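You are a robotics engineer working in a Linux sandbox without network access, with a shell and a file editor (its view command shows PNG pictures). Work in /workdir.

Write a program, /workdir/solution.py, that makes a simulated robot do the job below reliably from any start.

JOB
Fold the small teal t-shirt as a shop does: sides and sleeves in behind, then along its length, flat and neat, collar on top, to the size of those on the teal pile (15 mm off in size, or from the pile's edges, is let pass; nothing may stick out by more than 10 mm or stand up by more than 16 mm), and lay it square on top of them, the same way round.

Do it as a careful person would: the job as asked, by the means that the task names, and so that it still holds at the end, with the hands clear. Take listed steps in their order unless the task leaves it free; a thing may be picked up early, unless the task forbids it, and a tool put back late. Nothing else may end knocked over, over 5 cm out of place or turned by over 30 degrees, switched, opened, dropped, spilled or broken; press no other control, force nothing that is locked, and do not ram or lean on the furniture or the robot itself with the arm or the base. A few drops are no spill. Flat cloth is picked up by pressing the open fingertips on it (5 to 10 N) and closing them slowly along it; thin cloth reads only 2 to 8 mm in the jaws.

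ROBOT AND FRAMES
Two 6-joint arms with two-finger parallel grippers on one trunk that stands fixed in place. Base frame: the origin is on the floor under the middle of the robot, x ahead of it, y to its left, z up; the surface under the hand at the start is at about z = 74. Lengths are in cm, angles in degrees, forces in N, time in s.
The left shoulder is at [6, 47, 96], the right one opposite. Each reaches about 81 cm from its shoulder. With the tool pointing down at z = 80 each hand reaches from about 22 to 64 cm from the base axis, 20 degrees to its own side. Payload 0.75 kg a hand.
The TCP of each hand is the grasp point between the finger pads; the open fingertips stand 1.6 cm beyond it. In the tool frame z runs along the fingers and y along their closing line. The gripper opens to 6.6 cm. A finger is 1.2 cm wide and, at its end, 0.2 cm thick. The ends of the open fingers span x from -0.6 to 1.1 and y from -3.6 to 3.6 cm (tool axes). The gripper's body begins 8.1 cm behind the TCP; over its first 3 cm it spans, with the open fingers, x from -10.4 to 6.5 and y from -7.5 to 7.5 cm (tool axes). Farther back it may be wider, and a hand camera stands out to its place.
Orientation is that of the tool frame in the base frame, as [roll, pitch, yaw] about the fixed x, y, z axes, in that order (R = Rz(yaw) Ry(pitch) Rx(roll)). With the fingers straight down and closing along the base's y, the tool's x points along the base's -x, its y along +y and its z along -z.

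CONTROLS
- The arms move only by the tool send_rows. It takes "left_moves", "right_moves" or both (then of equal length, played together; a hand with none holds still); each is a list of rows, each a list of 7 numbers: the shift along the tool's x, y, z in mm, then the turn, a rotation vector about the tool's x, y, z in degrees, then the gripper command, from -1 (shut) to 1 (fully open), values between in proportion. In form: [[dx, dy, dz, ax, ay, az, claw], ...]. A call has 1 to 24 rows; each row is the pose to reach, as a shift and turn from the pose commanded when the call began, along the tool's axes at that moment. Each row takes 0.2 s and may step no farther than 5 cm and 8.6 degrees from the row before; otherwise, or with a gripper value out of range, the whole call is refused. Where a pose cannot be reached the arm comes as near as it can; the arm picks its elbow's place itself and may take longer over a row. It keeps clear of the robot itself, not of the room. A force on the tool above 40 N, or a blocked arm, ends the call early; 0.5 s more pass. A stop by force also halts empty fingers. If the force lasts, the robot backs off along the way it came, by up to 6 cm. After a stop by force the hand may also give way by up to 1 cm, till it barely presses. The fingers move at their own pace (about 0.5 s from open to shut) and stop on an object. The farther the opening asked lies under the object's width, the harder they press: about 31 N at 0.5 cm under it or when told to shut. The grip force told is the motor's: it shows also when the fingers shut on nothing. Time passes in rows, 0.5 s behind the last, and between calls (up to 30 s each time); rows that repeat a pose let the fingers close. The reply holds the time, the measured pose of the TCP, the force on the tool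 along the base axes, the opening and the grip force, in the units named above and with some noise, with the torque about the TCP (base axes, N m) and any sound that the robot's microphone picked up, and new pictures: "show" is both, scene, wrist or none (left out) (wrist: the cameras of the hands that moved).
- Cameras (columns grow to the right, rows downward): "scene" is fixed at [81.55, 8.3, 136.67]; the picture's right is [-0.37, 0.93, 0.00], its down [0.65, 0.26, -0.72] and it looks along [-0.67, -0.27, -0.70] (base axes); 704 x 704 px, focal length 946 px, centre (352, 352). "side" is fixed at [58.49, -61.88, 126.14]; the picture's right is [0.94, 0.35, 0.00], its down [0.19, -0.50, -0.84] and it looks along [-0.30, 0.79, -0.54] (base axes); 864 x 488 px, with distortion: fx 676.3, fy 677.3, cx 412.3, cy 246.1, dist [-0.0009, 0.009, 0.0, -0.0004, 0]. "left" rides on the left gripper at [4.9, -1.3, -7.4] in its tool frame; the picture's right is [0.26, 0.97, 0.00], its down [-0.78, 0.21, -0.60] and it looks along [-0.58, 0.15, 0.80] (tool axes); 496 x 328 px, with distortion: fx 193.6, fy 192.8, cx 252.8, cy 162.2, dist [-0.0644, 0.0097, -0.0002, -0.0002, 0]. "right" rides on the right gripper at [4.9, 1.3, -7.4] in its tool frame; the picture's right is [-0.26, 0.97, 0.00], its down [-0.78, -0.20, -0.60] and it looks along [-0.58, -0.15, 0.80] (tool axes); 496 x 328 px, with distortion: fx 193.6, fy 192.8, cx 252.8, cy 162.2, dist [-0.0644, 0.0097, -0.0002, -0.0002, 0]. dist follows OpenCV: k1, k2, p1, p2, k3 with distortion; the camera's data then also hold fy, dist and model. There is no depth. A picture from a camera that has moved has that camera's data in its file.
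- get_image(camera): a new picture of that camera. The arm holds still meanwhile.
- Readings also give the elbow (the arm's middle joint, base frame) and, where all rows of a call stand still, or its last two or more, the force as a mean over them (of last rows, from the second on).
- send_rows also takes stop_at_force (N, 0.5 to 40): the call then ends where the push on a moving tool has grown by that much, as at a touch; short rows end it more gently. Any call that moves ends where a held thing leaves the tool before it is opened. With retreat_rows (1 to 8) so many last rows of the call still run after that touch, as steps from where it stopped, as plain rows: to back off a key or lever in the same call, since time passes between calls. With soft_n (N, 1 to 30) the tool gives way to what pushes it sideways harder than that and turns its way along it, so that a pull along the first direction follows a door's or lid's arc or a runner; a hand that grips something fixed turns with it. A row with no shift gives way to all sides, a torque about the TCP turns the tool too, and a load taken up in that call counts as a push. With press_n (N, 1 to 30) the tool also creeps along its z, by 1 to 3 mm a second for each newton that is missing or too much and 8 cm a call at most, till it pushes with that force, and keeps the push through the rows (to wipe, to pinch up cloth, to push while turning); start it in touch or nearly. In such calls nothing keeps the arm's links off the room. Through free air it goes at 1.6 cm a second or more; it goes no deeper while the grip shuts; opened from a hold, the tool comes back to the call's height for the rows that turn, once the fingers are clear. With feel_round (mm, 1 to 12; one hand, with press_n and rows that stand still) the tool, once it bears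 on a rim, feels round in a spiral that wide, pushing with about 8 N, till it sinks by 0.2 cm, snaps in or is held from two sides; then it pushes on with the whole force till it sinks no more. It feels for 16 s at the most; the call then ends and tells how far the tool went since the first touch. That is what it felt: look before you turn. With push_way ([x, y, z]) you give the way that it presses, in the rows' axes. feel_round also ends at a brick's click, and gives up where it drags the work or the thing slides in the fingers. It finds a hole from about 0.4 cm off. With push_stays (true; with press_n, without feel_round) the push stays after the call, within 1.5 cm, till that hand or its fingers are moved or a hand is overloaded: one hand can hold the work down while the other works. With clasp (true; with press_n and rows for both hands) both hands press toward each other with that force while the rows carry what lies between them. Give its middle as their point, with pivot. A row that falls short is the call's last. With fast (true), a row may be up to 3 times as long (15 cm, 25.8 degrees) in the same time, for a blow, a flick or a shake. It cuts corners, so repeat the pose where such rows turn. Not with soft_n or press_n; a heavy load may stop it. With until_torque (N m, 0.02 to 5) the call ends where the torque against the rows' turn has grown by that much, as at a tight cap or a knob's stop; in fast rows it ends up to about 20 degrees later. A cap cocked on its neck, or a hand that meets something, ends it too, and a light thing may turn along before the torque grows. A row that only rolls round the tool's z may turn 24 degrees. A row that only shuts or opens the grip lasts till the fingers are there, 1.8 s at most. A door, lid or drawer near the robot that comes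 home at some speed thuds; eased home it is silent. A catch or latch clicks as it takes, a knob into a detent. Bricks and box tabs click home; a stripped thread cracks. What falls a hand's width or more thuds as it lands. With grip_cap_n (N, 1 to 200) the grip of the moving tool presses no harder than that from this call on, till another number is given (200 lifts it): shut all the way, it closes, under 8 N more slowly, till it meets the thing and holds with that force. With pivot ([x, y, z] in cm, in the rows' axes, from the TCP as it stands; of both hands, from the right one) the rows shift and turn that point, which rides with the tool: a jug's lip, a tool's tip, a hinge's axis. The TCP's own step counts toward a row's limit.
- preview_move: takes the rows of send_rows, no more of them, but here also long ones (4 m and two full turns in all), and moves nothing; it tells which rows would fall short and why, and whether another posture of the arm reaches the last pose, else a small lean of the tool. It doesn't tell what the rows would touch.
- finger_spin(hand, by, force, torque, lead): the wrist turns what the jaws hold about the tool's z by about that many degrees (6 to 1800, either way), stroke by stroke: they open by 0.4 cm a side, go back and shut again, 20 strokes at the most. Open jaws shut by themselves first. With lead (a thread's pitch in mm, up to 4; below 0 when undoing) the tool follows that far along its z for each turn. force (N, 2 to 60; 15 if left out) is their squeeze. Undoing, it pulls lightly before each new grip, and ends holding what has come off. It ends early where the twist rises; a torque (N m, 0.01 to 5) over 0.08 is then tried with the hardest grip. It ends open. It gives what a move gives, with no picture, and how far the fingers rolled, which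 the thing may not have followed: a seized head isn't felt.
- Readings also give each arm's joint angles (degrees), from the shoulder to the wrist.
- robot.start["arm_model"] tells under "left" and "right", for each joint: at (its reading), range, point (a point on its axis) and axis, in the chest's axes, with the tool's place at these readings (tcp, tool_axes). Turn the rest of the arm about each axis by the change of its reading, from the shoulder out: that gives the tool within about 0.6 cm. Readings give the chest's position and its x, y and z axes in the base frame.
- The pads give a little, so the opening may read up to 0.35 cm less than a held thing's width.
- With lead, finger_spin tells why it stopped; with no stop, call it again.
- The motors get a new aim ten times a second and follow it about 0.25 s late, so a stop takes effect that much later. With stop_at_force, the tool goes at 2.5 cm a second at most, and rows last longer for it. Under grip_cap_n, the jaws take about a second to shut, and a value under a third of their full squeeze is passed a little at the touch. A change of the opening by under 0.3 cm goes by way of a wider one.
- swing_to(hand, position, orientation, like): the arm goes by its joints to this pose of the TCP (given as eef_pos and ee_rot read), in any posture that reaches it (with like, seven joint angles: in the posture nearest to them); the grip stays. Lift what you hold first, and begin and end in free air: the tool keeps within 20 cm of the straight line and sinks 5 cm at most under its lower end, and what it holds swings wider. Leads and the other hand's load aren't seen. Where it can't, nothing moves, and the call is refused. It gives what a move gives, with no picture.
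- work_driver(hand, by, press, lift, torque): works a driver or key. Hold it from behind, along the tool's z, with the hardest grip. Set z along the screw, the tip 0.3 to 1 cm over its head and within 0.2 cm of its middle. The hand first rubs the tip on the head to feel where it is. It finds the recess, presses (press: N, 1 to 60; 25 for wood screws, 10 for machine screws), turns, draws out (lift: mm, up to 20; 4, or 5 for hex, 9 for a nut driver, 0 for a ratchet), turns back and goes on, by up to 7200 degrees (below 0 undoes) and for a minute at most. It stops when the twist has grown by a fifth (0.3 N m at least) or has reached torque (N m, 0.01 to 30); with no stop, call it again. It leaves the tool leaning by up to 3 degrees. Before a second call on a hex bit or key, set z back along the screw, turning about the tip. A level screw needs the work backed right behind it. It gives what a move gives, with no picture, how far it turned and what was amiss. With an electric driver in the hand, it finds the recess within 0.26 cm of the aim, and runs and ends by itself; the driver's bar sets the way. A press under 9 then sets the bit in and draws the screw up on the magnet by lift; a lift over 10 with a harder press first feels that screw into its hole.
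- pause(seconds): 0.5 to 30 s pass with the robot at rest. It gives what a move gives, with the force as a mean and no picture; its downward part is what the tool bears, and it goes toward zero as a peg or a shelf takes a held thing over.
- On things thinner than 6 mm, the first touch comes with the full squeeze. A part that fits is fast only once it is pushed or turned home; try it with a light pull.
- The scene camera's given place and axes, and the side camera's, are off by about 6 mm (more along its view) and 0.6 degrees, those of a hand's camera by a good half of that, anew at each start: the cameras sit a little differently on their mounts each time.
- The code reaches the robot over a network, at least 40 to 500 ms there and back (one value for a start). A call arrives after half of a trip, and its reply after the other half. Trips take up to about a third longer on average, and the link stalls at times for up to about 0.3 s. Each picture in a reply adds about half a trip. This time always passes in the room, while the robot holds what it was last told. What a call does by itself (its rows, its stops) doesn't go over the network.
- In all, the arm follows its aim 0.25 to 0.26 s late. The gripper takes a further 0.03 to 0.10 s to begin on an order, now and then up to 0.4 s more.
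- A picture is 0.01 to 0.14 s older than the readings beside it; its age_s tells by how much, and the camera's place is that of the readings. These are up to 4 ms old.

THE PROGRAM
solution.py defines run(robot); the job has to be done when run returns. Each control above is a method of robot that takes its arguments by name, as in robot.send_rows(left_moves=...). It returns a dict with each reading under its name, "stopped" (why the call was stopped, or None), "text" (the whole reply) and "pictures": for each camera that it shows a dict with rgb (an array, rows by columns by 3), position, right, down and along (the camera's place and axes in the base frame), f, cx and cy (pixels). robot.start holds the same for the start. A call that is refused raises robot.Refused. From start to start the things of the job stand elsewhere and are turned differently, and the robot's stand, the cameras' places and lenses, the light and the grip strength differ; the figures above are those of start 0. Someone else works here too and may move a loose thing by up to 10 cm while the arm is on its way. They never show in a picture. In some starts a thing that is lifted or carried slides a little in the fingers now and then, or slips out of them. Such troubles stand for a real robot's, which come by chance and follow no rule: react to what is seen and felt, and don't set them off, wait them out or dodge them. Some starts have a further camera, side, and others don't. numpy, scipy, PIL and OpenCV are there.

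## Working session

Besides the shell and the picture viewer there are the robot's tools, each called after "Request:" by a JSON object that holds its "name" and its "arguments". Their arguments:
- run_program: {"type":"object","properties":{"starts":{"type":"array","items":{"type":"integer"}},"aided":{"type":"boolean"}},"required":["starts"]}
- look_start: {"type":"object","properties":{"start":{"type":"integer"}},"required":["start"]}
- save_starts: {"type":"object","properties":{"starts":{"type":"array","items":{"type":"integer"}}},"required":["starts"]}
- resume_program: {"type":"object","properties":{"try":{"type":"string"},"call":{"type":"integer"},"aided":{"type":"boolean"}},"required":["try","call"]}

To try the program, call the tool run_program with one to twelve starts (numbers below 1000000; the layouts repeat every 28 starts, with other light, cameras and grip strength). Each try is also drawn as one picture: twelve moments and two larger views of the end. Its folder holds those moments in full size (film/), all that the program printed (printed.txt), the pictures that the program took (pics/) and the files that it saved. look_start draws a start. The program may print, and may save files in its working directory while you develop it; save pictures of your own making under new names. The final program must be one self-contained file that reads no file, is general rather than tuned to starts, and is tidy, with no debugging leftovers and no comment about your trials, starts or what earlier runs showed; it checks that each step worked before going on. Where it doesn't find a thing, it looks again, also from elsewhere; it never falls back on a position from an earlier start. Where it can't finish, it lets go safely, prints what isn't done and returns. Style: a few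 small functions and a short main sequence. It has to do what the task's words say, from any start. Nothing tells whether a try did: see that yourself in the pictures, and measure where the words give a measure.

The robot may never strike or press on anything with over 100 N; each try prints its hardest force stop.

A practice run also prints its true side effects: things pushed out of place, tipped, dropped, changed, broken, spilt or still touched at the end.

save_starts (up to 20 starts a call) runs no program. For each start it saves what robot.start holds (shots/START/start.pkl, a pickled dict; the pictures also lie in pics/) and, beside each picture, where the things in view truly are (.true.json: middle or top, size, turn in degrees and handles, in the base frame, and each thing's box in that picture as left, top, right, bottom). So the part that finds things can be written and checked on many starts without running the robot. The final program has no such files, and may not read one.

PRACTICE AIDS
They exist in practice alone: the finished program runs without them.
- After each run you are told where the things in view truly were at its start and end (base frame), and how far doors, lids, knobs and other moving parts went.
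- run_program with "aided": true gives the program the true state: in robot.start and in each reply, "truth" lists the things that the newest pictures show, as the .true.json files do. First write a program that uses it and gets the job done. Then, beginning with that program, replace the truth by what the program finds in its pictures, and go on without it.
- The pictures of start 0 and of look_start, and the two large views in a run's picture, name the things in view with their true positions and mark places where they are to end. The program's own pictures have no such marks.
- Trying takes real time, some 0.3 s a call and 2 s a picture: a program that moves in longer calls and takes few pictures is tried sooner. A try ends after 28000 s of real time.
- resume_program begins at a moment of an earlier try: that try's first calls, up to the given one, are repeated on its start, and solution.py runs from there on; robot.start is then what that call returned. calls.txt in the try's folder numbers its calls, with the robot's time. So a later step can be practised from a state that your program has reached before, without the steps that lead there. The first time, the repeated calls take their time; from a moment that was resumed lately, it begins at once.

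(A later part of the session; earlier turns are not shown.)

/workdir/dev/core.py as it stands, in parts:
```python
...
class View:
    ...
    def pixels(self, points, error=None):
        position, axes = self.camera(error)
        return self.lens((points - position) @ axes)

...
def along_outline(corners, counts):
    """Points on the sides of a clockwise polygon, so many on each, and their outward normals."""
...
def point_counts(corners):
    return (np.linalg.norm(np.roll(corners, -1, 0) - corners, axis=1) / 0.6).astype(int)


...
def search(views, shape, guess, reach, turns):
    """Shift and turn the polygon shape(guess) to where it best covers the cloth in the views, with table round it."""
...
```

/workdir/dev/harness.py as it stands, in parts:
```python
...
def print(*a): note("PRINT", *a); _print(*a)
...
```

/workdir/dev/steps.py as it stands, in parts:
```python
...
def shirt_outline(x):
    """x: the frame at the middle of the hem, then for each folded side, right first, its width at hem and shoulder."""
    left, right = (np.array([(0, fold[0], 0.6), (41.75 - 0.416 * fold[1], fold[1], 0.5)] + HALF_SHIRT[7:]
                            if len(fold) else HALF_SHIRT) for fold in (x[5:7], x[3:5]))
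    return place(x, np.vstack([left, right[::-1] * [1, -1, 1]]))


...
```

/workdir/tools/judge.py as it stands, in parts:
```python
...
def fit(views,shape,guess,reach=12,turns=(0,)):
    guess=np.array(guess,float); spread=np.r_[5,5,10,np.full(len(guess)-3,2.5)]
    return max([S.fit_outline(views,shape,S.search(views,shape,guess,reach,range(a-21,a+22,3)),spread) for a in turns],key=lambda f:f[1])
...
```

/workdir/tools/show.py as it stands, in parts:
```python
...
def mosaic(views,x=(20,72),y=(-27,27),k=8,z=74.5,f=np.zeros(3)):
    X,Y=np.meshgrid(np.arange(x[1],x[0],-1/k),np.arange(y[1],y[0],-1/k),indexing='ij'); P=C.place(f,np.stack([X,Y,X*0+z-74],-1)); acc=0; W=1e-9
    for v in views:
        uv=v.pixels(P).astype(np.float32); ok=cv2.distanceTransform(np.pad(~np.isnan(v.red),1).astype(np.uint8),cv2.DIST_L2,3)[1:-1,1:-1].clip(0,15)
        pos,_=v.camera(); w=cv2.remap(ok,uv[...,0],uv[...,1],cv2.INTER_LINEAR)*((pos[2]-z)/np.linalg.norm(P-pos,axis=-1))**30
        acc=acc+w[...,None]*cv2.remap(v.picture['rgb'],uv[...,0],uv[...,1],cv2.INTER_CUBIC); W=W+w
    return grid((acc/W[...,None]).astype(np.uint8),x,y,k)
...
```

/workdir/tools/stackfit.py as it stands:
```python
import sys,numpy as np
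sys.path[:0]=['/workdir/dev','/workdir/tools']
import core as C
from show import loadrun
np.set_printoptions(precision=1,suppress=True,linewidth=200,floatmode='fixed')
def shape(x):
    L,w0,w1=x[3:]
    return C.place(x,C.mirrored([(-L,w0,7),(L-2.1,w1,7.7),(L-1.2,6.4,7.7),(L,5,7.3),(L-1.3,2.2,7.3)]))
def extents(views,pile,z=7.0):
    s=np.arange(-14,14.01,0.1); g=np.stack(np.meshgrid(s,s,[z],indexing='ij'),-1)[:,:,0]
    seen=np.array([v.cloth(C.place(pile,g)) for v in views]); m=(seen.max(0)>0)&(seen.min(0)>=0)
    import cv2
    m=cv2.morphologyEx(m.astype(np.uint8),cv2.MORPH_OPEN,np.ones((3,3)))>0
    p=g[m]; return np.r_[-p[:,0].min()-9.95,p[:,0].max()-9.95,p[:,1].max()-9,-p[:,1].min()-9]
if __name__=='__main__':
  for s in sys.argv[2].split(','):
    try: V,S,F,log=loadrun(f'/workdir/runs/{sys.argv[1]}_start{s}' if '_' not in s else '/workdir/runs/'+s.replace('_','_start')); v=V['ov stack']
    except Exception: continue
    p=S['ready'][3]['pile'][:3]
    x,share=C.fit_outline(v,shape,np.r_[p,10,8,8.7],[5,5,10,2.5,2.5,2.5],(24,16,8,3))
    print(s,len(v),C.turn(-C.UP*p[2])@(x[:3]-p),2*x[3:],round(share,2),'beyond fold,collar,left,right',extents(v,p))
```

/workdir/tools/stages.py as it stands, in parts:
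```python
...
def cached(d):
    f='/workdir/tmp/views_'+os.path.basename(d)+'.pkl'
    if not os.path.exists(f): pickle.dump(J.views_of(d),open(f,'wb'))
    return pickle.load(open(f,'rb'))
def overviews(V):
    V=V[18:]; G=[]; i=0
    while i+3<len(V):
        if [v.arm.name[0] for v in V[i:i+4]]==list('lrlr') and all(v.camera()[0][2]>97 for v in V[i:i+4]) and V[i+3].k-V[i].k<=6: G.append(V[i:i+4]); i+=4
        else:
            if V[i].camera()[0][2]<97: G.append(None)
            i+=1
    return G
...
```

View /workdir/tmp/s_042_0.png

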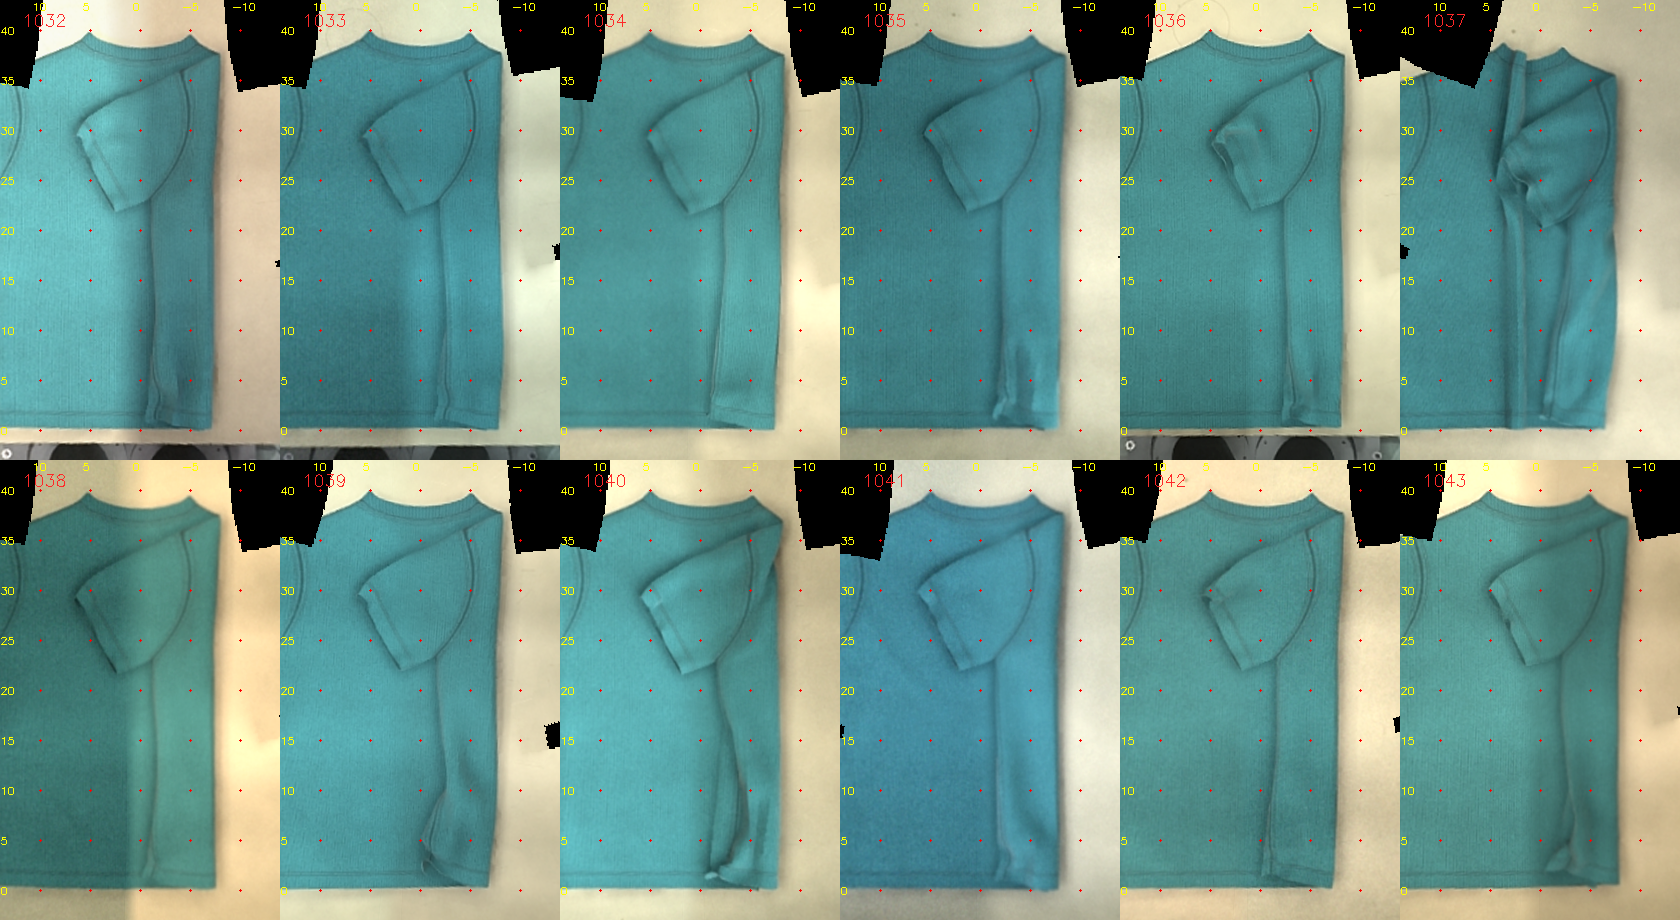

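View /workdir/tmp/s_042_1.png

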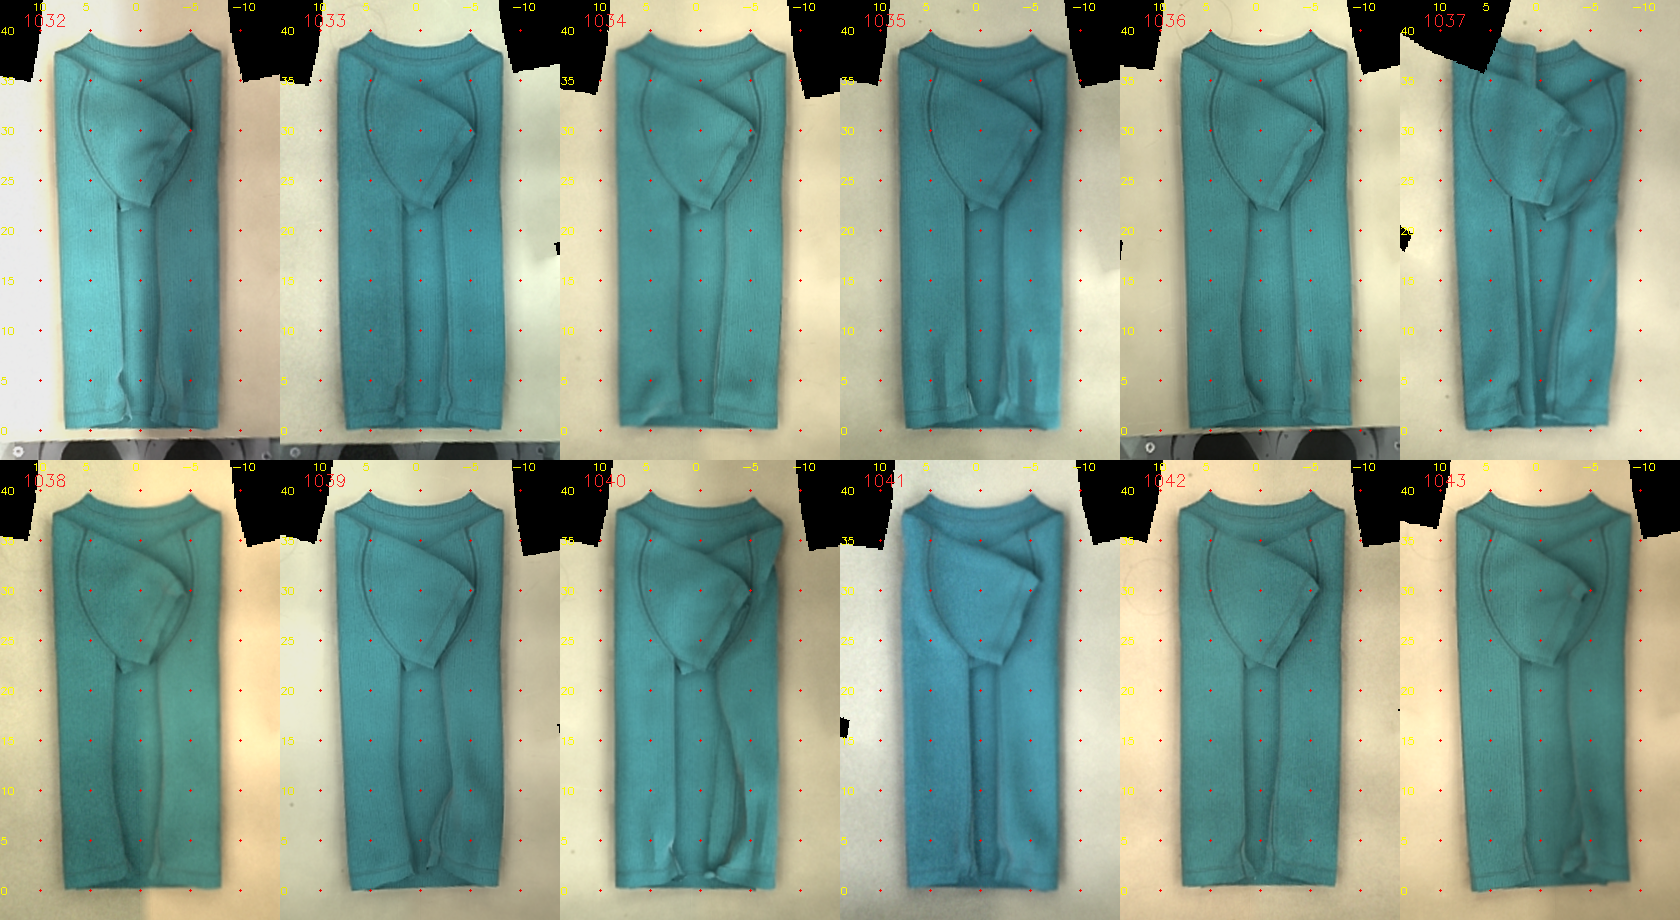

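```bash
cd /workdir && cat tools/stages.py && cat tools/build.py tools/final.py && time python tools/stages.py 042 1032,1033,1034,1035,1036,1037,1038,1039,1040,1041,1042,1043
```

```text
"""stages.py RUN starts: top views after each fold of clean tries; caches views; writes tmp/s_RUN_k.png"""
import sys,os,pickle,numpy as np,cv2
sys.path[:0]=['/workdir/dev','/workdir/tools']
import judge as J
from judge import S,mosaic,fit
sys.modules['S']=S
def cached(d):
    f='/workdir/tmp/views_'+os.path.basename(d)+'.pkl'
    if not os.path.exists(f): pickle.dump(J.views_of(d),open(f,'wb'))
    return pickle.load(open(f,'rb'))
def overviews(V):
    V=V[18:]; G=[]; i=0
    while i+3<len(V):
        if [v.arm.name[0] for v in V[i:i+4]]==list('lrlr') and all(v.camera()[0][2]>97 for v in V[i:i+4]) and V[i+3].k-V[i].k<=6: G.append(V[i:i+4]); i+=4
        else:
            if V[i].camera()[0][2]<97: G.append(None)
            i+=1
    return G
def stages(d):
    V,arms=cached(d); G=overviews(V); out=[]
    for a,b in zip(G,G[1:]):
        if a is None and b is not None: out.append(b)
    return out
if __name__=='__main__':
    rows=[[],[],[]]
    for s in sys.argv[2].split(','):
        st=stages(f'/workdir/runs/{sys.argv[1]}_start{s}'); x=np.array([26.9,0.6,0]); txt=[]
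        for k,g in enumerate(st[:3]):
            if k<2: x,sh=fit(g,S.shirt_outline,np.r_[x,8.6,8.6]); y=x
            else: y,sh=fit(g,S.packet_outline,[*S.place(x,(30,0,0))[:2],x[2],9.8,8.6,8.6])
            txt.append(f'{y} {sh:.2f}')
            im=np.ascontiguousarray(mosaic(g,(-3,43) if k<2 else (17,43),(-14,14),10,74.6,x)); im=(im*min(1.8,235/np.percentile(im[...,1],97))).clip(0,255).astype(np.uint8)
            cv2.putText(im,s,(22,26),0,0.55,(255,40,40),1); rows[k].append(im)
        print(s,*txt)
    for k,ims in enumerate(rows):
        if not ims: continue
        n=min(6,len(ims)); ims+=[ims[0]*0]*(-len(ims)%n)
        cv2.imwrite(f'/workdir/tmp/s_{sys.argv[1]}_{k}.png',np.vstack([np.hstack(ims[i:i+n]) for i in range(0,len(ims),n)])[...,::-1])
"""build.py parts(comma, in dev/) [RUN_START tag] [k=v ...]: writes solution.py, with the program's state at that tag for resume_program."""
import sys,pickle,base64
args=[a for a in sys.argv[2:] if '=' not in a]; kv=[a for a in sys.argv[2:] if '=' in a]
src=''.join(open(f'/workdir/dev/{p}.py').read() for p in ['core','steps','harness']+sys.argv[1].split(','))
if args:
    log=pickle.load(open('/workdir/runs/'+args[0].replace('_','_start',1)+'/log.pkl','rb'))
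    st=[l for l in log if l[0]=='state' and l[1]==args[1]][-1]
    src+=f'\nRESUME = pickle.loads(base64.b64decode({base64.b64encode(pickle.dumps((st[1],st[3],st[4])))!r}))\n'; print('resume at call',st[2]+len(open('/workdir/runs/'+args[0].replace('_','_start',1)+'/calls.txt').readlines())-sum(l[0]=='call' for l in log))
src+=f'\nP.update({", ".join(kv)})\n'
open('/workdir/solution.py','w').write(src)
"""Writes the clean solution.py."""
import re
src=open('/workdir/dev/core.py').read()+open('/workdir/dev/steps.py').read()
src=''.join(l for l in src.splitlines(True) if not re.match(r'\s*(mark|note)\(',l))
assert 'P[' not in src and 'tagged' not in src
open('/workdir/solution.py','w').write(src); print(len(src.splitlines()),'lines; longest',max(map(len,src.splitlines())))
1032 [26.6 -1.0  0.3  7.2  7.7] 0.91 [26.1  0.1 -0.9  7.9  8.1  7.6  8.8] 1.00 [57.2  0.2 -0.5  9.8  8.2  8.7] 0.91
1033 [26.2 -0.9 -0.2  8.2  8.0] 0.90 [25.9 -0.4 -0.4  8.5  8.1  7.9  8.5] 0.98 [56.6 -0.6 -0.4  9.5  8.3  8.4] 0.86
1034 [27.4 -0.2 -0.4  7.5  8.6] 0.90 [27.1  0.4 -0.7  7.7  8.7  8.2  8.6] 1.00 [57.9 -0.1 -0.4  9.6  8.3  8.7] 0.93
1035 [26.7 -0.3 -0.1  7.8  8.4] 0.89 [26.4  0.3 -0.4  8.0  8.7  7.8  8.3] 0.99 [57.3  0.1 -3.5  9.6  8.1  8.7] 0.88
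1036 [26.0 -0.3 -0.3  8.1  8.4] 0.93 [25.6  1.6 -2.6  9.2  8.7  7.1  8.2] 0.93 [56.6 -0.3 -4.3  9.7  8.3  8.9] 0.93
1037 [28.2 -1.8  9.0  7.3  7.8] 0.73 [27.5 -2.4 11.2  6.8  8.8  7.7  9.3] 0.89
1038 [26.6 -1.0  0.1  7.5  7.6] 0.91 [26.2  0.4 -1.6  8.1  8.1  7.7  9.0] 0.99 [56.7 -0.1 -1.6  9.5  8.3  9.0] 0.84
1039 [27.0 -2.3  4.0  7.2  8.2] 0.94 [26.4 -0.8  2.4  8.1  8.3  7.3  8.8] 1.00 [ 57.5   0.6   4.5   9.6   8.2   8.4] 0.89
1040 [26.6 -0.5  0.6  7.9  7.9] 0.90 [26.1 -0.1  0.4  7.7  7.9  8.6  8.7] 0.97 [ 57.3   0.4   0.8   9.7   8.3   8.6] 0.94
1041 [27.0  0.6 -1.2  7.9  7.8] 0.88 [26.6  1.4 -2.1  7.8  8.3  7.4  8.2] 0.97 [57.8  0.2 -3.4  9.9  8.1  8.4] 0.93
1042 [26.6 -1.5  1.7  7.4  8.3] 0.95 [26.0 -0.6  1.0  7.7  8.5  7.9  8.3] 1.00 [57.6  0.2 -1.6  9.8  8.2  8.5] 0.91
1043 [25.8 -1.2  0.7  7.8  8.0] 0.88 [25.3 -0.1 -0.0  8.7  8.4  7.2  8.9] 0.94 [56.2 -0.0 -3.0  9.8  8.3  9.1] 0.84
real	0m8.856s
user	0m7.967s
sys	0m0.950s
```

```bash
cd /workdir && sed -n 1,140p runs/042_start1037/calls.txt | cut -c1-220 | sed -n 36,140p; ls runs/042_start1037/pics | head -80; cat tools/judge.py
```

```text
36 54.7 s send_rows
37 54.8 s get_image
38 60.6 s send_rows
39 62.5 s send_rows
40 65.3 s send_rows
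41 67.5 s send_rows
42 72.4 s send_rows
43 72.5 s get_image
44 72.7 s get_image
45 74.8 s send_rows
46 74.8 s get_image
47 75.0 s get_image
48 78.1 s send_rows
49 78.2 s get_image
50 78.3 s get_image
51 80.2 s send_rows
52 80.3 s get_image
53 80.5 s get_image
54 83.2 s send_rows
55 85.5 s send_rows
56 86.5 s send_rows
57 86.6 s get_image
58 88.5 s send_rows
59 90.3 s send_rows
60 93.1 s send_rows
61 94.1 s send_rows
62 94.2 s get_image
63 96.1 s send_rows
64 97.9 s send_rows
65 100.7 s send_rows
66 103.4 s send_rows
67 105.8 s send_rows
68 108.1 s send_rows
69 110.3 s send_rows
70 113.8 s send_rows
71 113.9 s get_image
72 114.0 s get_image
73 116.1 s send_rows
74 116.2 s get_image
75 116.4 s get_image
76 119.5 s send_rows
77 119.6 s get_image
78 119.8 s get_image
79 121.7 s send_rows
80 121.8 s get_image
81 122.0 s get_image
82 124.9 s send_rows
83 127.2 s send_rows
84 128.2 s send_rows
85 128.3 s get_image
86 130.1 s send_rows
87 131.9 s send_rows
88 134.8 s send_rows
89 135.8 s send_rows
90 135.9 s get_image
91 137.8 s send_rows
92 139.6 s send_rows
93 142.4 s send_rows
94 145.2 s send_rows
95 147.4 s send_rows
96 149.7 s send_rows
97 151.5 s send_rows
98 154.9 s send_rows
99 155.1 s get_image
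100 155.2 s get_image
101 157.4 s send_rows
102 157.5 s get_image
103 157.7 s get_image
104 162.6 s send_rows
105 166.7 s send_rows
106 168.7 s send_rows
107 170.1 s send_rows
108 171.9 s send_rows
109 174.0 s send_rows
110 175.4 s send_rows
111 178.0 s send_rows
112 179.1 s send_rows
113 179.2 s get_image
114 181.1 s send_rows
115 182.9 s send_rows
116 185.7 s send_rows
117 186.7 s send_rows
118 186.8 s get_image
119 188.7 s send_rows
120 190.5 s send_rows
121 193.3 s send_rows
122 197.1 s send_rows
123 200.4 s send_rows
124 203.4 s send_rows
000_left.json
000_left.png
000_right.json
000_right.png
000_scene.json
000_scene.png
000_side.json
000_side.png
003_left.json
003_left.png
006_left.json
006_left.png
008_left.json
008_left.png
010_left.json
010_left.png
013_left.json
013_left.png
015_left.json
015_left.png
018_left.json
018_left.png
020_left.json
020_left.png
023_left.json
023_left.png
025_right.json
025_right.png
028_right.json
028_right.png
030_right.json
030_right.png
032_right.json
032_right.png
035_right.json
035_right.png
037_right.json
037_right.png
040_right.json
040_right.png
042_right.json
042_right.png
045_right.json
045_right.png
053_left.json
053_left.png
054_right.json
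054_right.png
057_left.json
057_left.png
058_right.json
058_right.png
061_left.json
061_left.png
062_right.json
062_right.png
064_left.json
064_left.png
065_right.json
065_right.png
070_right.json
070_right.png
077_left.json
077_left.png
089_left.json
089_left.png
090_right.json
090_right.png
092_left.json
092_left.png
093_right.json
093_right.png
095_left.json
095_left.png
096_right.json
096_right.png
099_left.json
099_left.png
100_right.json
100_right.png
"""judge.py RUN [starts]: measures clean tries from their pictures; writes tmp/j_RUN.png"""
import sys,glob,json,pickle,os,numpy as np,cv2,importlib.util
sys.path[:0]=['/workdir/dev','/workdir/tools']
spec=importlib.util.spec_from_file_location('S','/workdir/dev/old/final_025.py'); S=importlib.util.module_from_spec(spec); spec.loader.exec_module(S)
from show import mosaic
from stackfit import extents
np.set_printoptions(precision=1,suppress=True,linewidth=220,floatmode='fixed',sign=' ')
def ortho(A): u,_,v=np.linalg.svd(A); return u@v
def views_of(d):
    s=d.split('start')[-1]; st=pickle.load(open(f'/workdir/shots/{s}/start.pkl','rb')); arms={n:S.Arm(n,st) for n in S.SIDE}
    v0={n:S.View(arms[n],st['pictures'][n]) for n in arms}; out=[]
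    for f in sorted(glob.glob(d+'/pics/*.json')):
        k,n=os.path.basename(f)[:-5].split('_')
        if k=='000' or n not in arms: continue
        c=json.load(open(f)); c['rgb']=np.ascontiguousarray(cv2.imread(f[:-4]+'png')[...,::-1]); c['position']=np.array(c['position']); a=arms[n]
        rot=ortho(np.array([c['right'],c['down'],c['along']]).T@v0[n].axes.T); tcp=c['position']-rot@v0[n].mount
        p0,r0,_=a.forward(a.zero); spin=S.UP*(a.yaw_at(tcp,rot)-a.yaw_at(p0,r0)); tilt=S.turn_vector(r0.T@S.turn(-spin)@rot); q=a.zero
        for t in np.linspace(0,1,8)[1:]: q=a.inverse(p0+t*(tcp-p0)+S.UP*10*np.sin(np.pi*t)*(tcp[2]<88),S.turn(t*spin)@r0@S.turn(t*tilt),q)
        a.q=q; a.gap=6.6; v=S.View(a,c); v.k=int(k); out.append(v)
    fr=S.search(out[:18],S.shirt_outline,np.array([25.0,0,0]),30,range(-20,21,4)); fr,m=S.calibrate(arms,out[:18],fr)
    return out,arms
def fit(views,shape,guess,reach=12,turns=(0,)):
    guess=np.array(guess,float); spread=np.r_[5,5,10,np.full(len(guess)-3,2.5)]
    return max([S.fit_outline(views,shape,S.search(views,shape,guess,reach,range(a-21,a+22,3)),spread) for a in turns],key=lambda f:f[1])
def groups(V):
    """runs of look_over_pile pictures, split where calls lie between them"""
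    G=[]
    for v in V[18:]:
        if v.arm.name=='right' and G and G[-1][-1].arm.name=='right' and v.k-G[-1][-1].k<=3: G[-1].append(v)
        else: G.append([v])
    return G
def analyse(d):
    V,arms=views_of(d); G=groups(V); last=max(v.k for v in V if v.arm.name=='left')
    before=[g[-(len(g)//4*4):] for g in G if len(g)>=4 and g[-1].k<last]; after=[g for g in G if len(g)>=4 and g[0].k>last]
    near=lambda g:abs(np.mean([v.camera()[0][1] for v in g])+17)<5
    pile,_=fit(before[-1],S.pile_outline,[38,-17,8]); tops=[]
    for g in after:
        if not near(g): break
        tops.append(g)
    return V,pile,tops,after
if __name__=='__main__':
    ims=[]; ds=sorted(glob.glob(f'/workdir/runs/{sys.argv[1]}_start*'))
    if len(sys.argv)>2: ds=[d for d in ds if d.split('start')[-1] in sys.argv[2].split(',')]
    for d in ds:
        s=d.split('start')[-1]
        try: V,pile,tops,after=analyse(d)
        except Exception as e: print(s,'failed',repr(e)); continue
        for g in tops:
            x,share=fit(g,S.stacked_outline,np.r_[pile,10,8,9]); e=extents(g,pile)
            off=np.linalg.norm(S.stacked_outline(x)-S.stacked_outline(np.r_[pile,x[3:]]),axis=1).max()
            print(s,len(g),'fit',S.travel(pile,x),2*x[3:],f'share {share:.2f} off {off:.1f}','beyond fold,collar,left,right',e,'length,width',np.array([19.9+e[0]+e[1],18+e[2]+e[3]]))
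        w=300; k=w/28; im=np.ascontiguousarray(mosaic(g,(-14,14),(-14,14),k,81.4,pile)); im=(im*min(1.8,235/np.percentile(im[...,1],97))).clip(0,255).astype(np.uint8)
        cv2.rectangle(im,(int(5*k),int(4.05*k)),(int(23*k),int(23.95*k)),(255,0,255),1); cv2.putText(im,s,(22,26),0,0.55,(255,40,40),1); ims.append(im)
    ims+=[ims[0]*0]*(-len(ims)%4)
    cv2.imwrite(f'/workdir/tmp/j_{sys.argv[1]}.png',np.vstack([np.hstack(ims[i:i+4]) for i in range(0,len(ims),4)])[...,::-1])
```

```bash
cd /workdir && cat > tools/early.py <<'E'
import sys,numpy as np,cv2
sys.path[:0]=['/workdir/dev','/workdir/tools']
from stages import *
d=f'/workdir/runs/{sys.argv[1]}_start{sys.argv[2]}'
V,arms=cached(d); G=[g for g in overviews(V) if g]
fr=S.search(V[:18],S.shirt_outline,np.array([25.0,0,0]),30,range(-20,21,4)); fr,sh=fit(V[:18],S.shirt_outline,fr); print('start',fr,sh)
ims=[]
for g in [V[:18]]+G[:4]:
    x,sh=fit(g,S.shirt_outline,[26.9,0.6,0]); print(g[0].k,x,round(sh,2))
    im=np.ascontiguousarray(mosaic(g,(15,75),(-35,35),8,74.2,np.zeros(3))); ims.append((im*min(1.8,235/np.percentile(im[...,1],97))).clip(0,255).astype(np.uint8))
ims+=[ims[0]*0]
cv2.imwrite('/workdir/tmp/early.png',np.vstack([np.hstack(ims[:3]),np.hstack(ims[3:6])])[...,::-1])
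E
python tools/early.py 042 1037
```

```text
start [21.6 -3.9  2.6] 1.0
3 [21.6 -3.9  2.6] 1.0
53 [27.1 -0.2  2.3] 0.8
61 [27.0 -0.1  1.9] 0.75
89 [ 27.0   5.6   9.5] 0.3
95 [27.8 -1.5  7.9] 0.41
```

View /workdir/tmp/early.png

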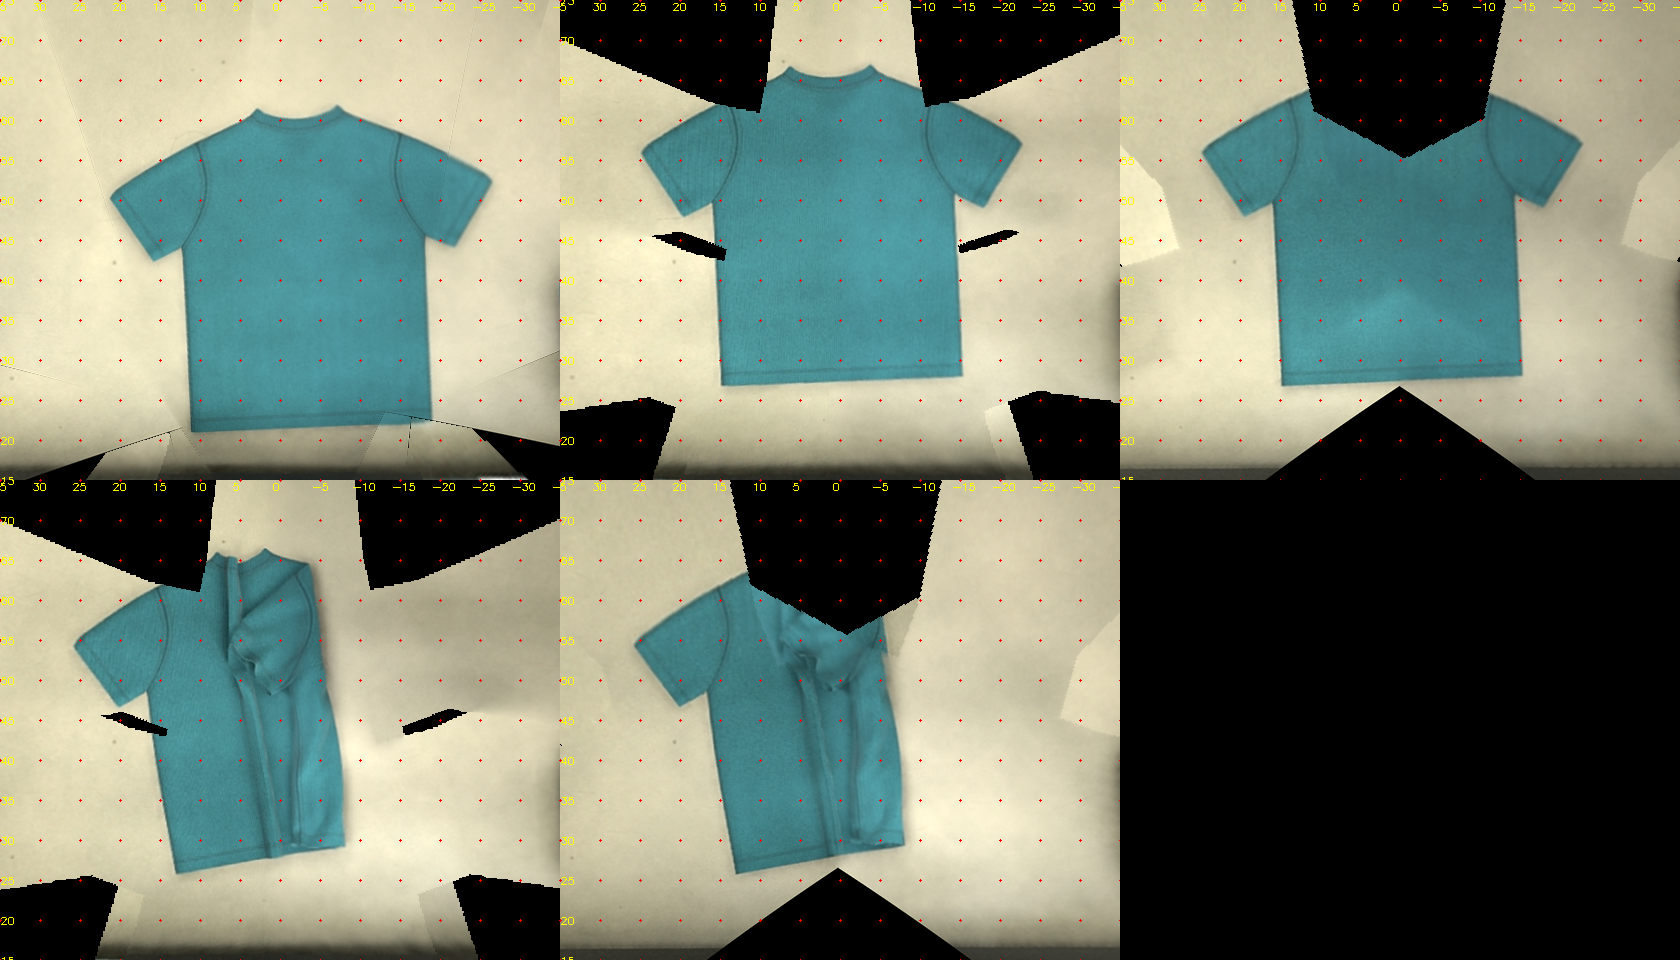

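```bash
cd /workdir && ls runs/042_start1037 runs/042_start1037/film && cat runs/042_start1037/printed.txt && cat > tmp/e2.py <<'E'
import sys,numpy as np,cv2
sys.path[:0]=['/workdir/dev','/workdir/tools']
from stages import *
d='/workdir/runs/042_start1037'
V,arms=cached(d)
ims=[]
for v in V:
    if v.k in (70,77):
        im=v.picture['rgb'].copy(); p=v.pixels(S.shirt_outline(np.array([27.1,-0.2,2.3])))
        c=S.shirt_outline(np.array([27.1,-0.2,2.3])); pts=S.along_outline(c,S.point_counts(c))[0]
        im=cv2.resize(im,None,fx=1.7,fy=1.7)
        for q in v.pixels(pts): cv2.circle(im,tuple(int(a) for a in (q*1.7).clip(-5000,5000)),1,(255,0,0),-1)
        ims.append(im)
cv2.imwrite('/workdir/tmp/e2.png',np.hstack(ims)[...,::-1])
E
python tmp/e2.py
```

```text
runs/042_start1037:
calls.txt
film
film.png
pics
printed.txt
solution.py

runs/042_start1037/film:
00_0s.png
01_22s.png
02_34s.png
03_55s.png
04_68s.png
05_83s.png
06_94s.png
07_114s.png
08_127s.png
09_151s.png
10_172s.png
11_203s.png
Not done: folding the shirt and laying it on the pile; the right hand cannot reach [66.  0. 78.].
```

View /workdir/tmp/e2.png

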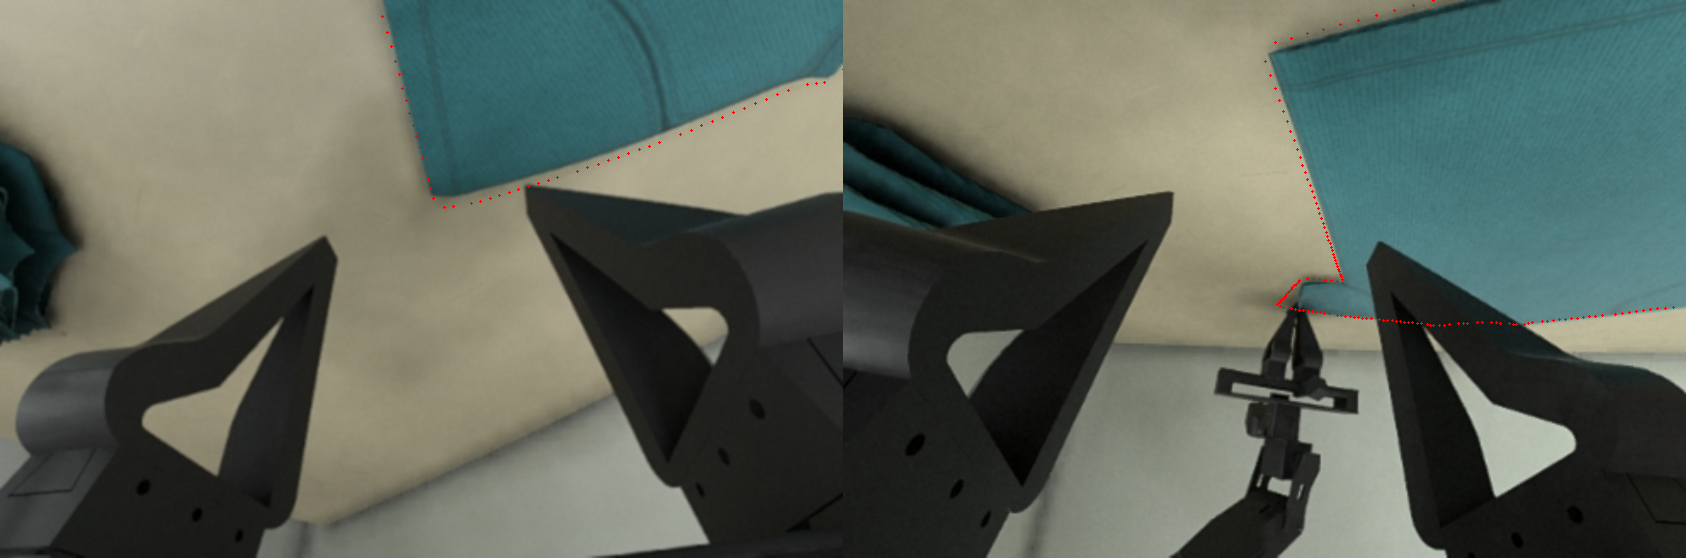

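```bash
cd /workdir && cat tools/dry.py && cat dev/harness.py dev/v39.py && grep -n "mark(\|note(" dev/steps.py
```

```text
"""Kinematics-only dry run of solution.py: catches refused rows, joint limits and typos before a real try."""
import sys,pickle,json,importlib.util,os,numpy as np,cv2
sys.path[:0]=['/workdir/tools']
from geo import load,Rot
from fit0 import truepose
os.makedirs('/workdir/tmp/dry',exist_ok=True); os.chdir('/workdir/tmp/dry')
for s in map(int,sys.argv[1:]):
    spec=importlib.util.spec_from_file_location('sol','/workdir/solution.py'); S=importlib.util.module_from_spec(spec); spec.loader.exec_module(S)
    class Robot:
        class Refused(Exception): pass
        def __init__(r):
            r.start,t=load(s); r.start['truth']=t; r.A={n:S.Arm(n,r.start) for n in S.SIDE}; r.t=0; r.Q={}; r.W={}; r.f=truepose(t[0])*[1,1,180/np.pi]; r.V={n:S.View(r.A[n],r.start['pictures'][n]) for n in S.SIDE}
        def send_rows(r,**kw):
            for n,a in r.A.items():
                rows=kw.get(n+'_moves')
                if not rows: continue
                assert len(rows)<=24; p0,R0,_=a.forward(a.q); prev=np.zeros(7); p0=p0+(0 if 'press_n' in kw else a.sunk); a.sunk=-S.UP*kw.get('press_n',0)*(a.lever(a.q)/100)**2; r.t+=(0.2*len(rows)+.8)/len([k for k in kw if 'moves' in k])
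                for x in np.array(rows):
                    assert np.linalg.norm(x[:3]-prev[:3])<50 and np.linalg.norm(S.turn_vector(S.turn(prev[3:6]).T@S.turn(x[3:6])))<8.6 and abs(x[6])<=1,(x,prev); prev=x
                    a.q=a.inverse(p0+R0@x[:3]/10,R0@S.turn(x[3:6]),a.q); r.Q.setdefault(n,[]).append(a.q); r.W.setdefault(n,[]).append(getattr(S,"NOTES",0) and [x for x in S.NOTES if "    " not in x[:20]][-1][:26])
                a.gap=max(0.3,3.3*(x[6]+1))
            out=dict(stopped=None,text='',clock=r.t,truth=r.start['truth'])
            for n,a in r.A.items():
                p,R,_=a.forward(a.q); out.update({n+'_eef_pos':p,n+'_ee_rot':Rot.from_matrix(R).as_euler('xyz',degrees=True),n+'_joint angles':np.insert(a.q,2,0),n+'_finger_gap':a.gap,n+'_wrist_force':[0,0,0]})
            return out
        def get_image(r,camera):
            if camera not in r.A: return dict(stopped=None,text='',pictures={})
            v=r.V[camera]; v.q=r.A[camera].q; pos,ax=v.camera(); im=np.zeros((328,496,3),np.uint8)+np.uint8([190,180,150])
            sh=S.mirrored(S.HALF_SHIRT); P=S.along_outline(S.place(r.f,sh),S.point_counts(sh)*3)[0]
            cv2.fillPoly(im,[(v.pixels(P).clip(-2000,2000)*16).astype(np.int32)],(50,120,130),cv2.LINE_AA,4)
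            return dict(stopped=None,text='',pictures={camera:{**r.start['pictures'][camera],'rgb':im,'position':pos,'right':ax[:,0],'down':ax[:,1],'along':ax[:,2]}})
    R=Robot()
    if getattr(S,'RESUME',0):
        for n in R.A: R.A[n].q=S.RESUME[1][n]['q']
    S.fit_outline=lambda views,shape,guess,spread,*a,**k:(np.array(guess,float),1.0)
    if hasattr(S,'DRY'): S.DRY(R)
    S.print=lambda *a:print("   PRINT",*a); S.run(R); print(s,'t',round(R.t),*[f"{n[0]} margin {np.minimum(np.min(q,0)-R.A[n].limits[:,0],R.A[n].limits[:,1]-np.max(q,0)).round().astype(int)} q5 {np.min(q,0)[4]:.0f} {R.W[n][np.argmin(q,0)[4]]} q2 {R.W[n][np.argmin(q,0)[1]]}" for n,q in R.Q.items()])


# ---------------------------------------------------------------- practice harness
import pickle, time, traceback, base64
RESUME = None
KEYS = {0: [49.9, -12.0, 43.7, -49.2], 1: [42.5, -3.0, 34.5, -43.9], 2: [44.9, -7.0, 33.1, -36.4], 3: [44.9, -2.0, 35.8, -37.5], 4: [41.0, 2.0, 33.9, -37.0], 5: [44.9, 3.0, 44.8, -35.6], 6: [40.3, -1.3, 31.0, -42.5], 7: [44.9, -7.0, 40.0, -40.5], 8: [43.6, -1.8, 35.0, -37.4], 9: [39.9, -12.0, 34.9, -47.1], 10: [44.9, -2.0, 40.2, -38.5], 11: [40.7, 2.9, 29.6, -37.3], 12: [44.9, -2.0, 45.5, -37.9], 13: [44.9, -12.0, 44.8, -47.9], 14: [40.9, 4.0, 32.7, -37.7], 15: [45.1, -7.7, 42.1, -48.8], 16: [39.3, 1.5, 43.1, -39.7], 17: [39.6, -6.1, 35.9, -47.8], 18: [39.9, -7.0, 37.3, -43.3], 19: [39.9, -7.0, 30.1, -37.5], 20: [42.3, -2.2, 31.5, -41.1], 21: [39.9, -2.0, 36.7, -40.5], 22: [47.0, -10.9, 34.7, -52.2], 23: [47.4, 5.2, 39.6, -36.6], 24: [47.1, -8.6, 43.6, -45.5], 25: [49.9, -12.0, 50.4, -49.1], 26: [44.9, -2.0, 36.0, -37.2], 27: [39.9, -12.0, 32.7, -47.5]}
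VAR = {}
_print = print
def print(*a): note("PRINT", *a); _print(*a)
LOG, NOTES, T0 = [], [], time.time()
def note(*a):
    NOTES.append(f"[{len([l for l in LOG if l[0] == 'call'])} {time.time() - T0:.0f}s] " + " ".join(str(np.round(x, 2).tolist()) if isinstance(x, (np.ndarray, float)) else str(x) for x in a))
    open("notes.txt", "w").write("\n".join(NOTES) + "\n")
class Spy:
    def __init__(self, robot):
        self.robot, self.start, self.Refused = robot, robot.start, robot.Refused
        self.truth = robot.start.get("truth"); self.last = robot.start
    def __getattr__(self, name):
        def call(**kw):
            r = getattr(self.robot, name)(**kw)
            self.truth = r.get("truth") or self.truth
            if "clock" in r: self.last = r
            LOG.append(("call", name, kw, {k: v for k, v in r.items() if k != "pictures"}, time.time() - T0))
            if r["stopped"] or "short" in r["text"]: note("!!", r["stopped"], [l for l in r["text"].split("\n") if "short" in l])
            return r
        return call
def layout(robot):
    t = robot.start["truth"]
    return min(KEYS, key=lambda i: np.abs(np.array(KEYS[i]) - (t[0]["centre"][:2] + t[1]["centre"][:2])).sum())
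_look = Hands.look
def look_logged(self, name):
    v = _look(self, name); LOG.append(("view", name, {**v.picture, "rgb": cv2.imencode(".jpg", v.picture["rgb"], [1, 97, cv2.IMWRITE_JPEG_SAMPLING_FACTOR, cv2.IMWRITE_JPEG_SAMPLING_FACTOR_444])[1]}, v.q, None, None, len([l for l in LOG if l[0] == 'call']))); return v
Hands.look = look_logged
def mark(hands, tag, *cams, **state):
    LOG.append(("mark", tag))
    for c in cams:
        if c in SIDE: hands.look(c)
        else:
            try: hands.robot.get_image(camera=c)
            except hands.robot.Refused: pass
    r = hands.robot.last
    note(tag, "t", r.get("clock"), *[x for a in hands.arms.values() for x in (a.name[0], a.tip()[0], "err", a.tip()[0] - a.goal[0], "gap", a.gap, "Fz", r[a.name + "_wrist_force"][2])])
    for t in hands.robot.truth or []:
        if (cams or tag[:3] == "fit") and "neck" in t: note("      truth", t["own_corners"], t["neck"], t["top_z"])
    if tag in ("fit pile", "shoved", "placed", "nudged", "fit stack", "done"): note("      pile", [t["centre"] + [round(t["yaw"] + 90, 1)] for t in hands.robot.truth or [] if "neck" not in t])
    LOG.append(("state", tag, len([l for l in LOG if l[0] == 'call']), {n: dict(a.__dict__) for n, a in hands.arms.items()}, state))
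def dump(): pickle.dump(LOG, open("log.pkl", "wb"))
_run = run
def run(robot):
    if "truth" in robot.start: P.update(VAR.get(layout(robot), {}))
    note(P)
    try: _run(Spy(robot))
    except Exception: note(traceback.format_exc()); print(traceback.format_exc()[-300:])
    finally: note("end"); dump()
def DRY(robot):
    Grip.find_edge = lambda self, view: None
    real, t = search, robot.start["truth"][1]
    globals()["search"] = lambda views, shape, guess, reach, turns: real(views, shape, guess, reach, turns) if reach == 30 else np.r_[t["centre"][:2], t["yaw"] + 90] if reach == 22 else guess
def resumed(robot):
    hands = Hands.__new__(Hands); hands.robot = robot; hands.arms = {}
    for n, d in RESUME[1].items():
        hands.arms[n] = Arm.__new__(Arm); hands.arms[n].__dict__.update(d)
    return hands
def profile(hands, frame, base, tag):
    hands.move({n: [(place(frame, (0, s * v, base + h)), pointing(frame[2] - 90 * s, lean), OPEN) for v, h, lean in ((11, 10, 40), (14, 4, 58), (14, 4, 58))] for n, s in SIDE.items()})
    mark(hands, tag, "left", "right", "side", frame=frame, base=base)
    hands.move({n: [(place(frame, (-4, s * 11, base + 9)), pointing(frame[2] - 90 * s, 40), OPEN)] for n, s in SIDE.items()})
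def tagged(what, x):
    if what == "shirt": return {3: "shirt", 5: "side-1", 7: "side1"}[len(x)]
    return {"folded shirt": "packet" if abs(x[2]) < 40 else "turned", "shirt on the pile": "stack"}.get(what, what)
P = dict(off=1.4, cfold=9.55, hfold=9.1, roll=22, sb=1.6, hu=1.7, hb=1.75, lay=1.7, lin=1.1, lb=1.8, uf=20.65, tv=6, tb=3.5, end=-9.85, hdip=4.5, lv=0.1,
         spats=[(11.5, 7, 5), (3.5, 6.8, 4)],
         pats=[(-7.3, 7, 2), (-7.3, 3.2, 2), (-1.5, 6.7, 4), (5, 6.7, 3.5), (5, 3.2, 3.5), (-1, 3.2, 4)])

56:        note("survey", frame, np.array(misses), hands["left"].error, hands["right"].error)
86:    mark(hands, "ov " + tagged(what, x))
92:        note("fit", tagged(what, x), x, np.array([f[1] for f in fits]), "guess", guess[:3], "start", starts[0][:3])
94:            mark(hands, "fit " + tagged(what, x), outline=shape(x), x=x)
132:    mark(hands, "dragged")
153:        mark(hands, "pat")
159:        mark(hands, "patup", "left")
202:        note("edge shift", shift)
223:        mark(hands, "hover " + name)
227:        mark(hands, "pressed " + name, name)
232:        mark(hands, "pinched " + name, name)
351:    note("from hem", (hem.edge - place(shirt, (0, 0, 0))) @ heading(yaw))
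355:    mark(hands, "laid", "left", "right")
382:    mark(hands, "laid3", "left", "right")
441:    mark(hands, "shoved", "side")
442:    note("along", along, "goal", goal)
473:    mark(hands, "ready", x=packet, pile=pile)
477:    mark(hands, "hung", "side", "left", "right")
480:    mark(hands, "placed", "side", "left", "right")
482:    mark(hands, "poured", "left")
484:    mark(hands, "patted", "right")
498:        note("off", off)
558:        mark(hands, "done", "side", "scene")
```

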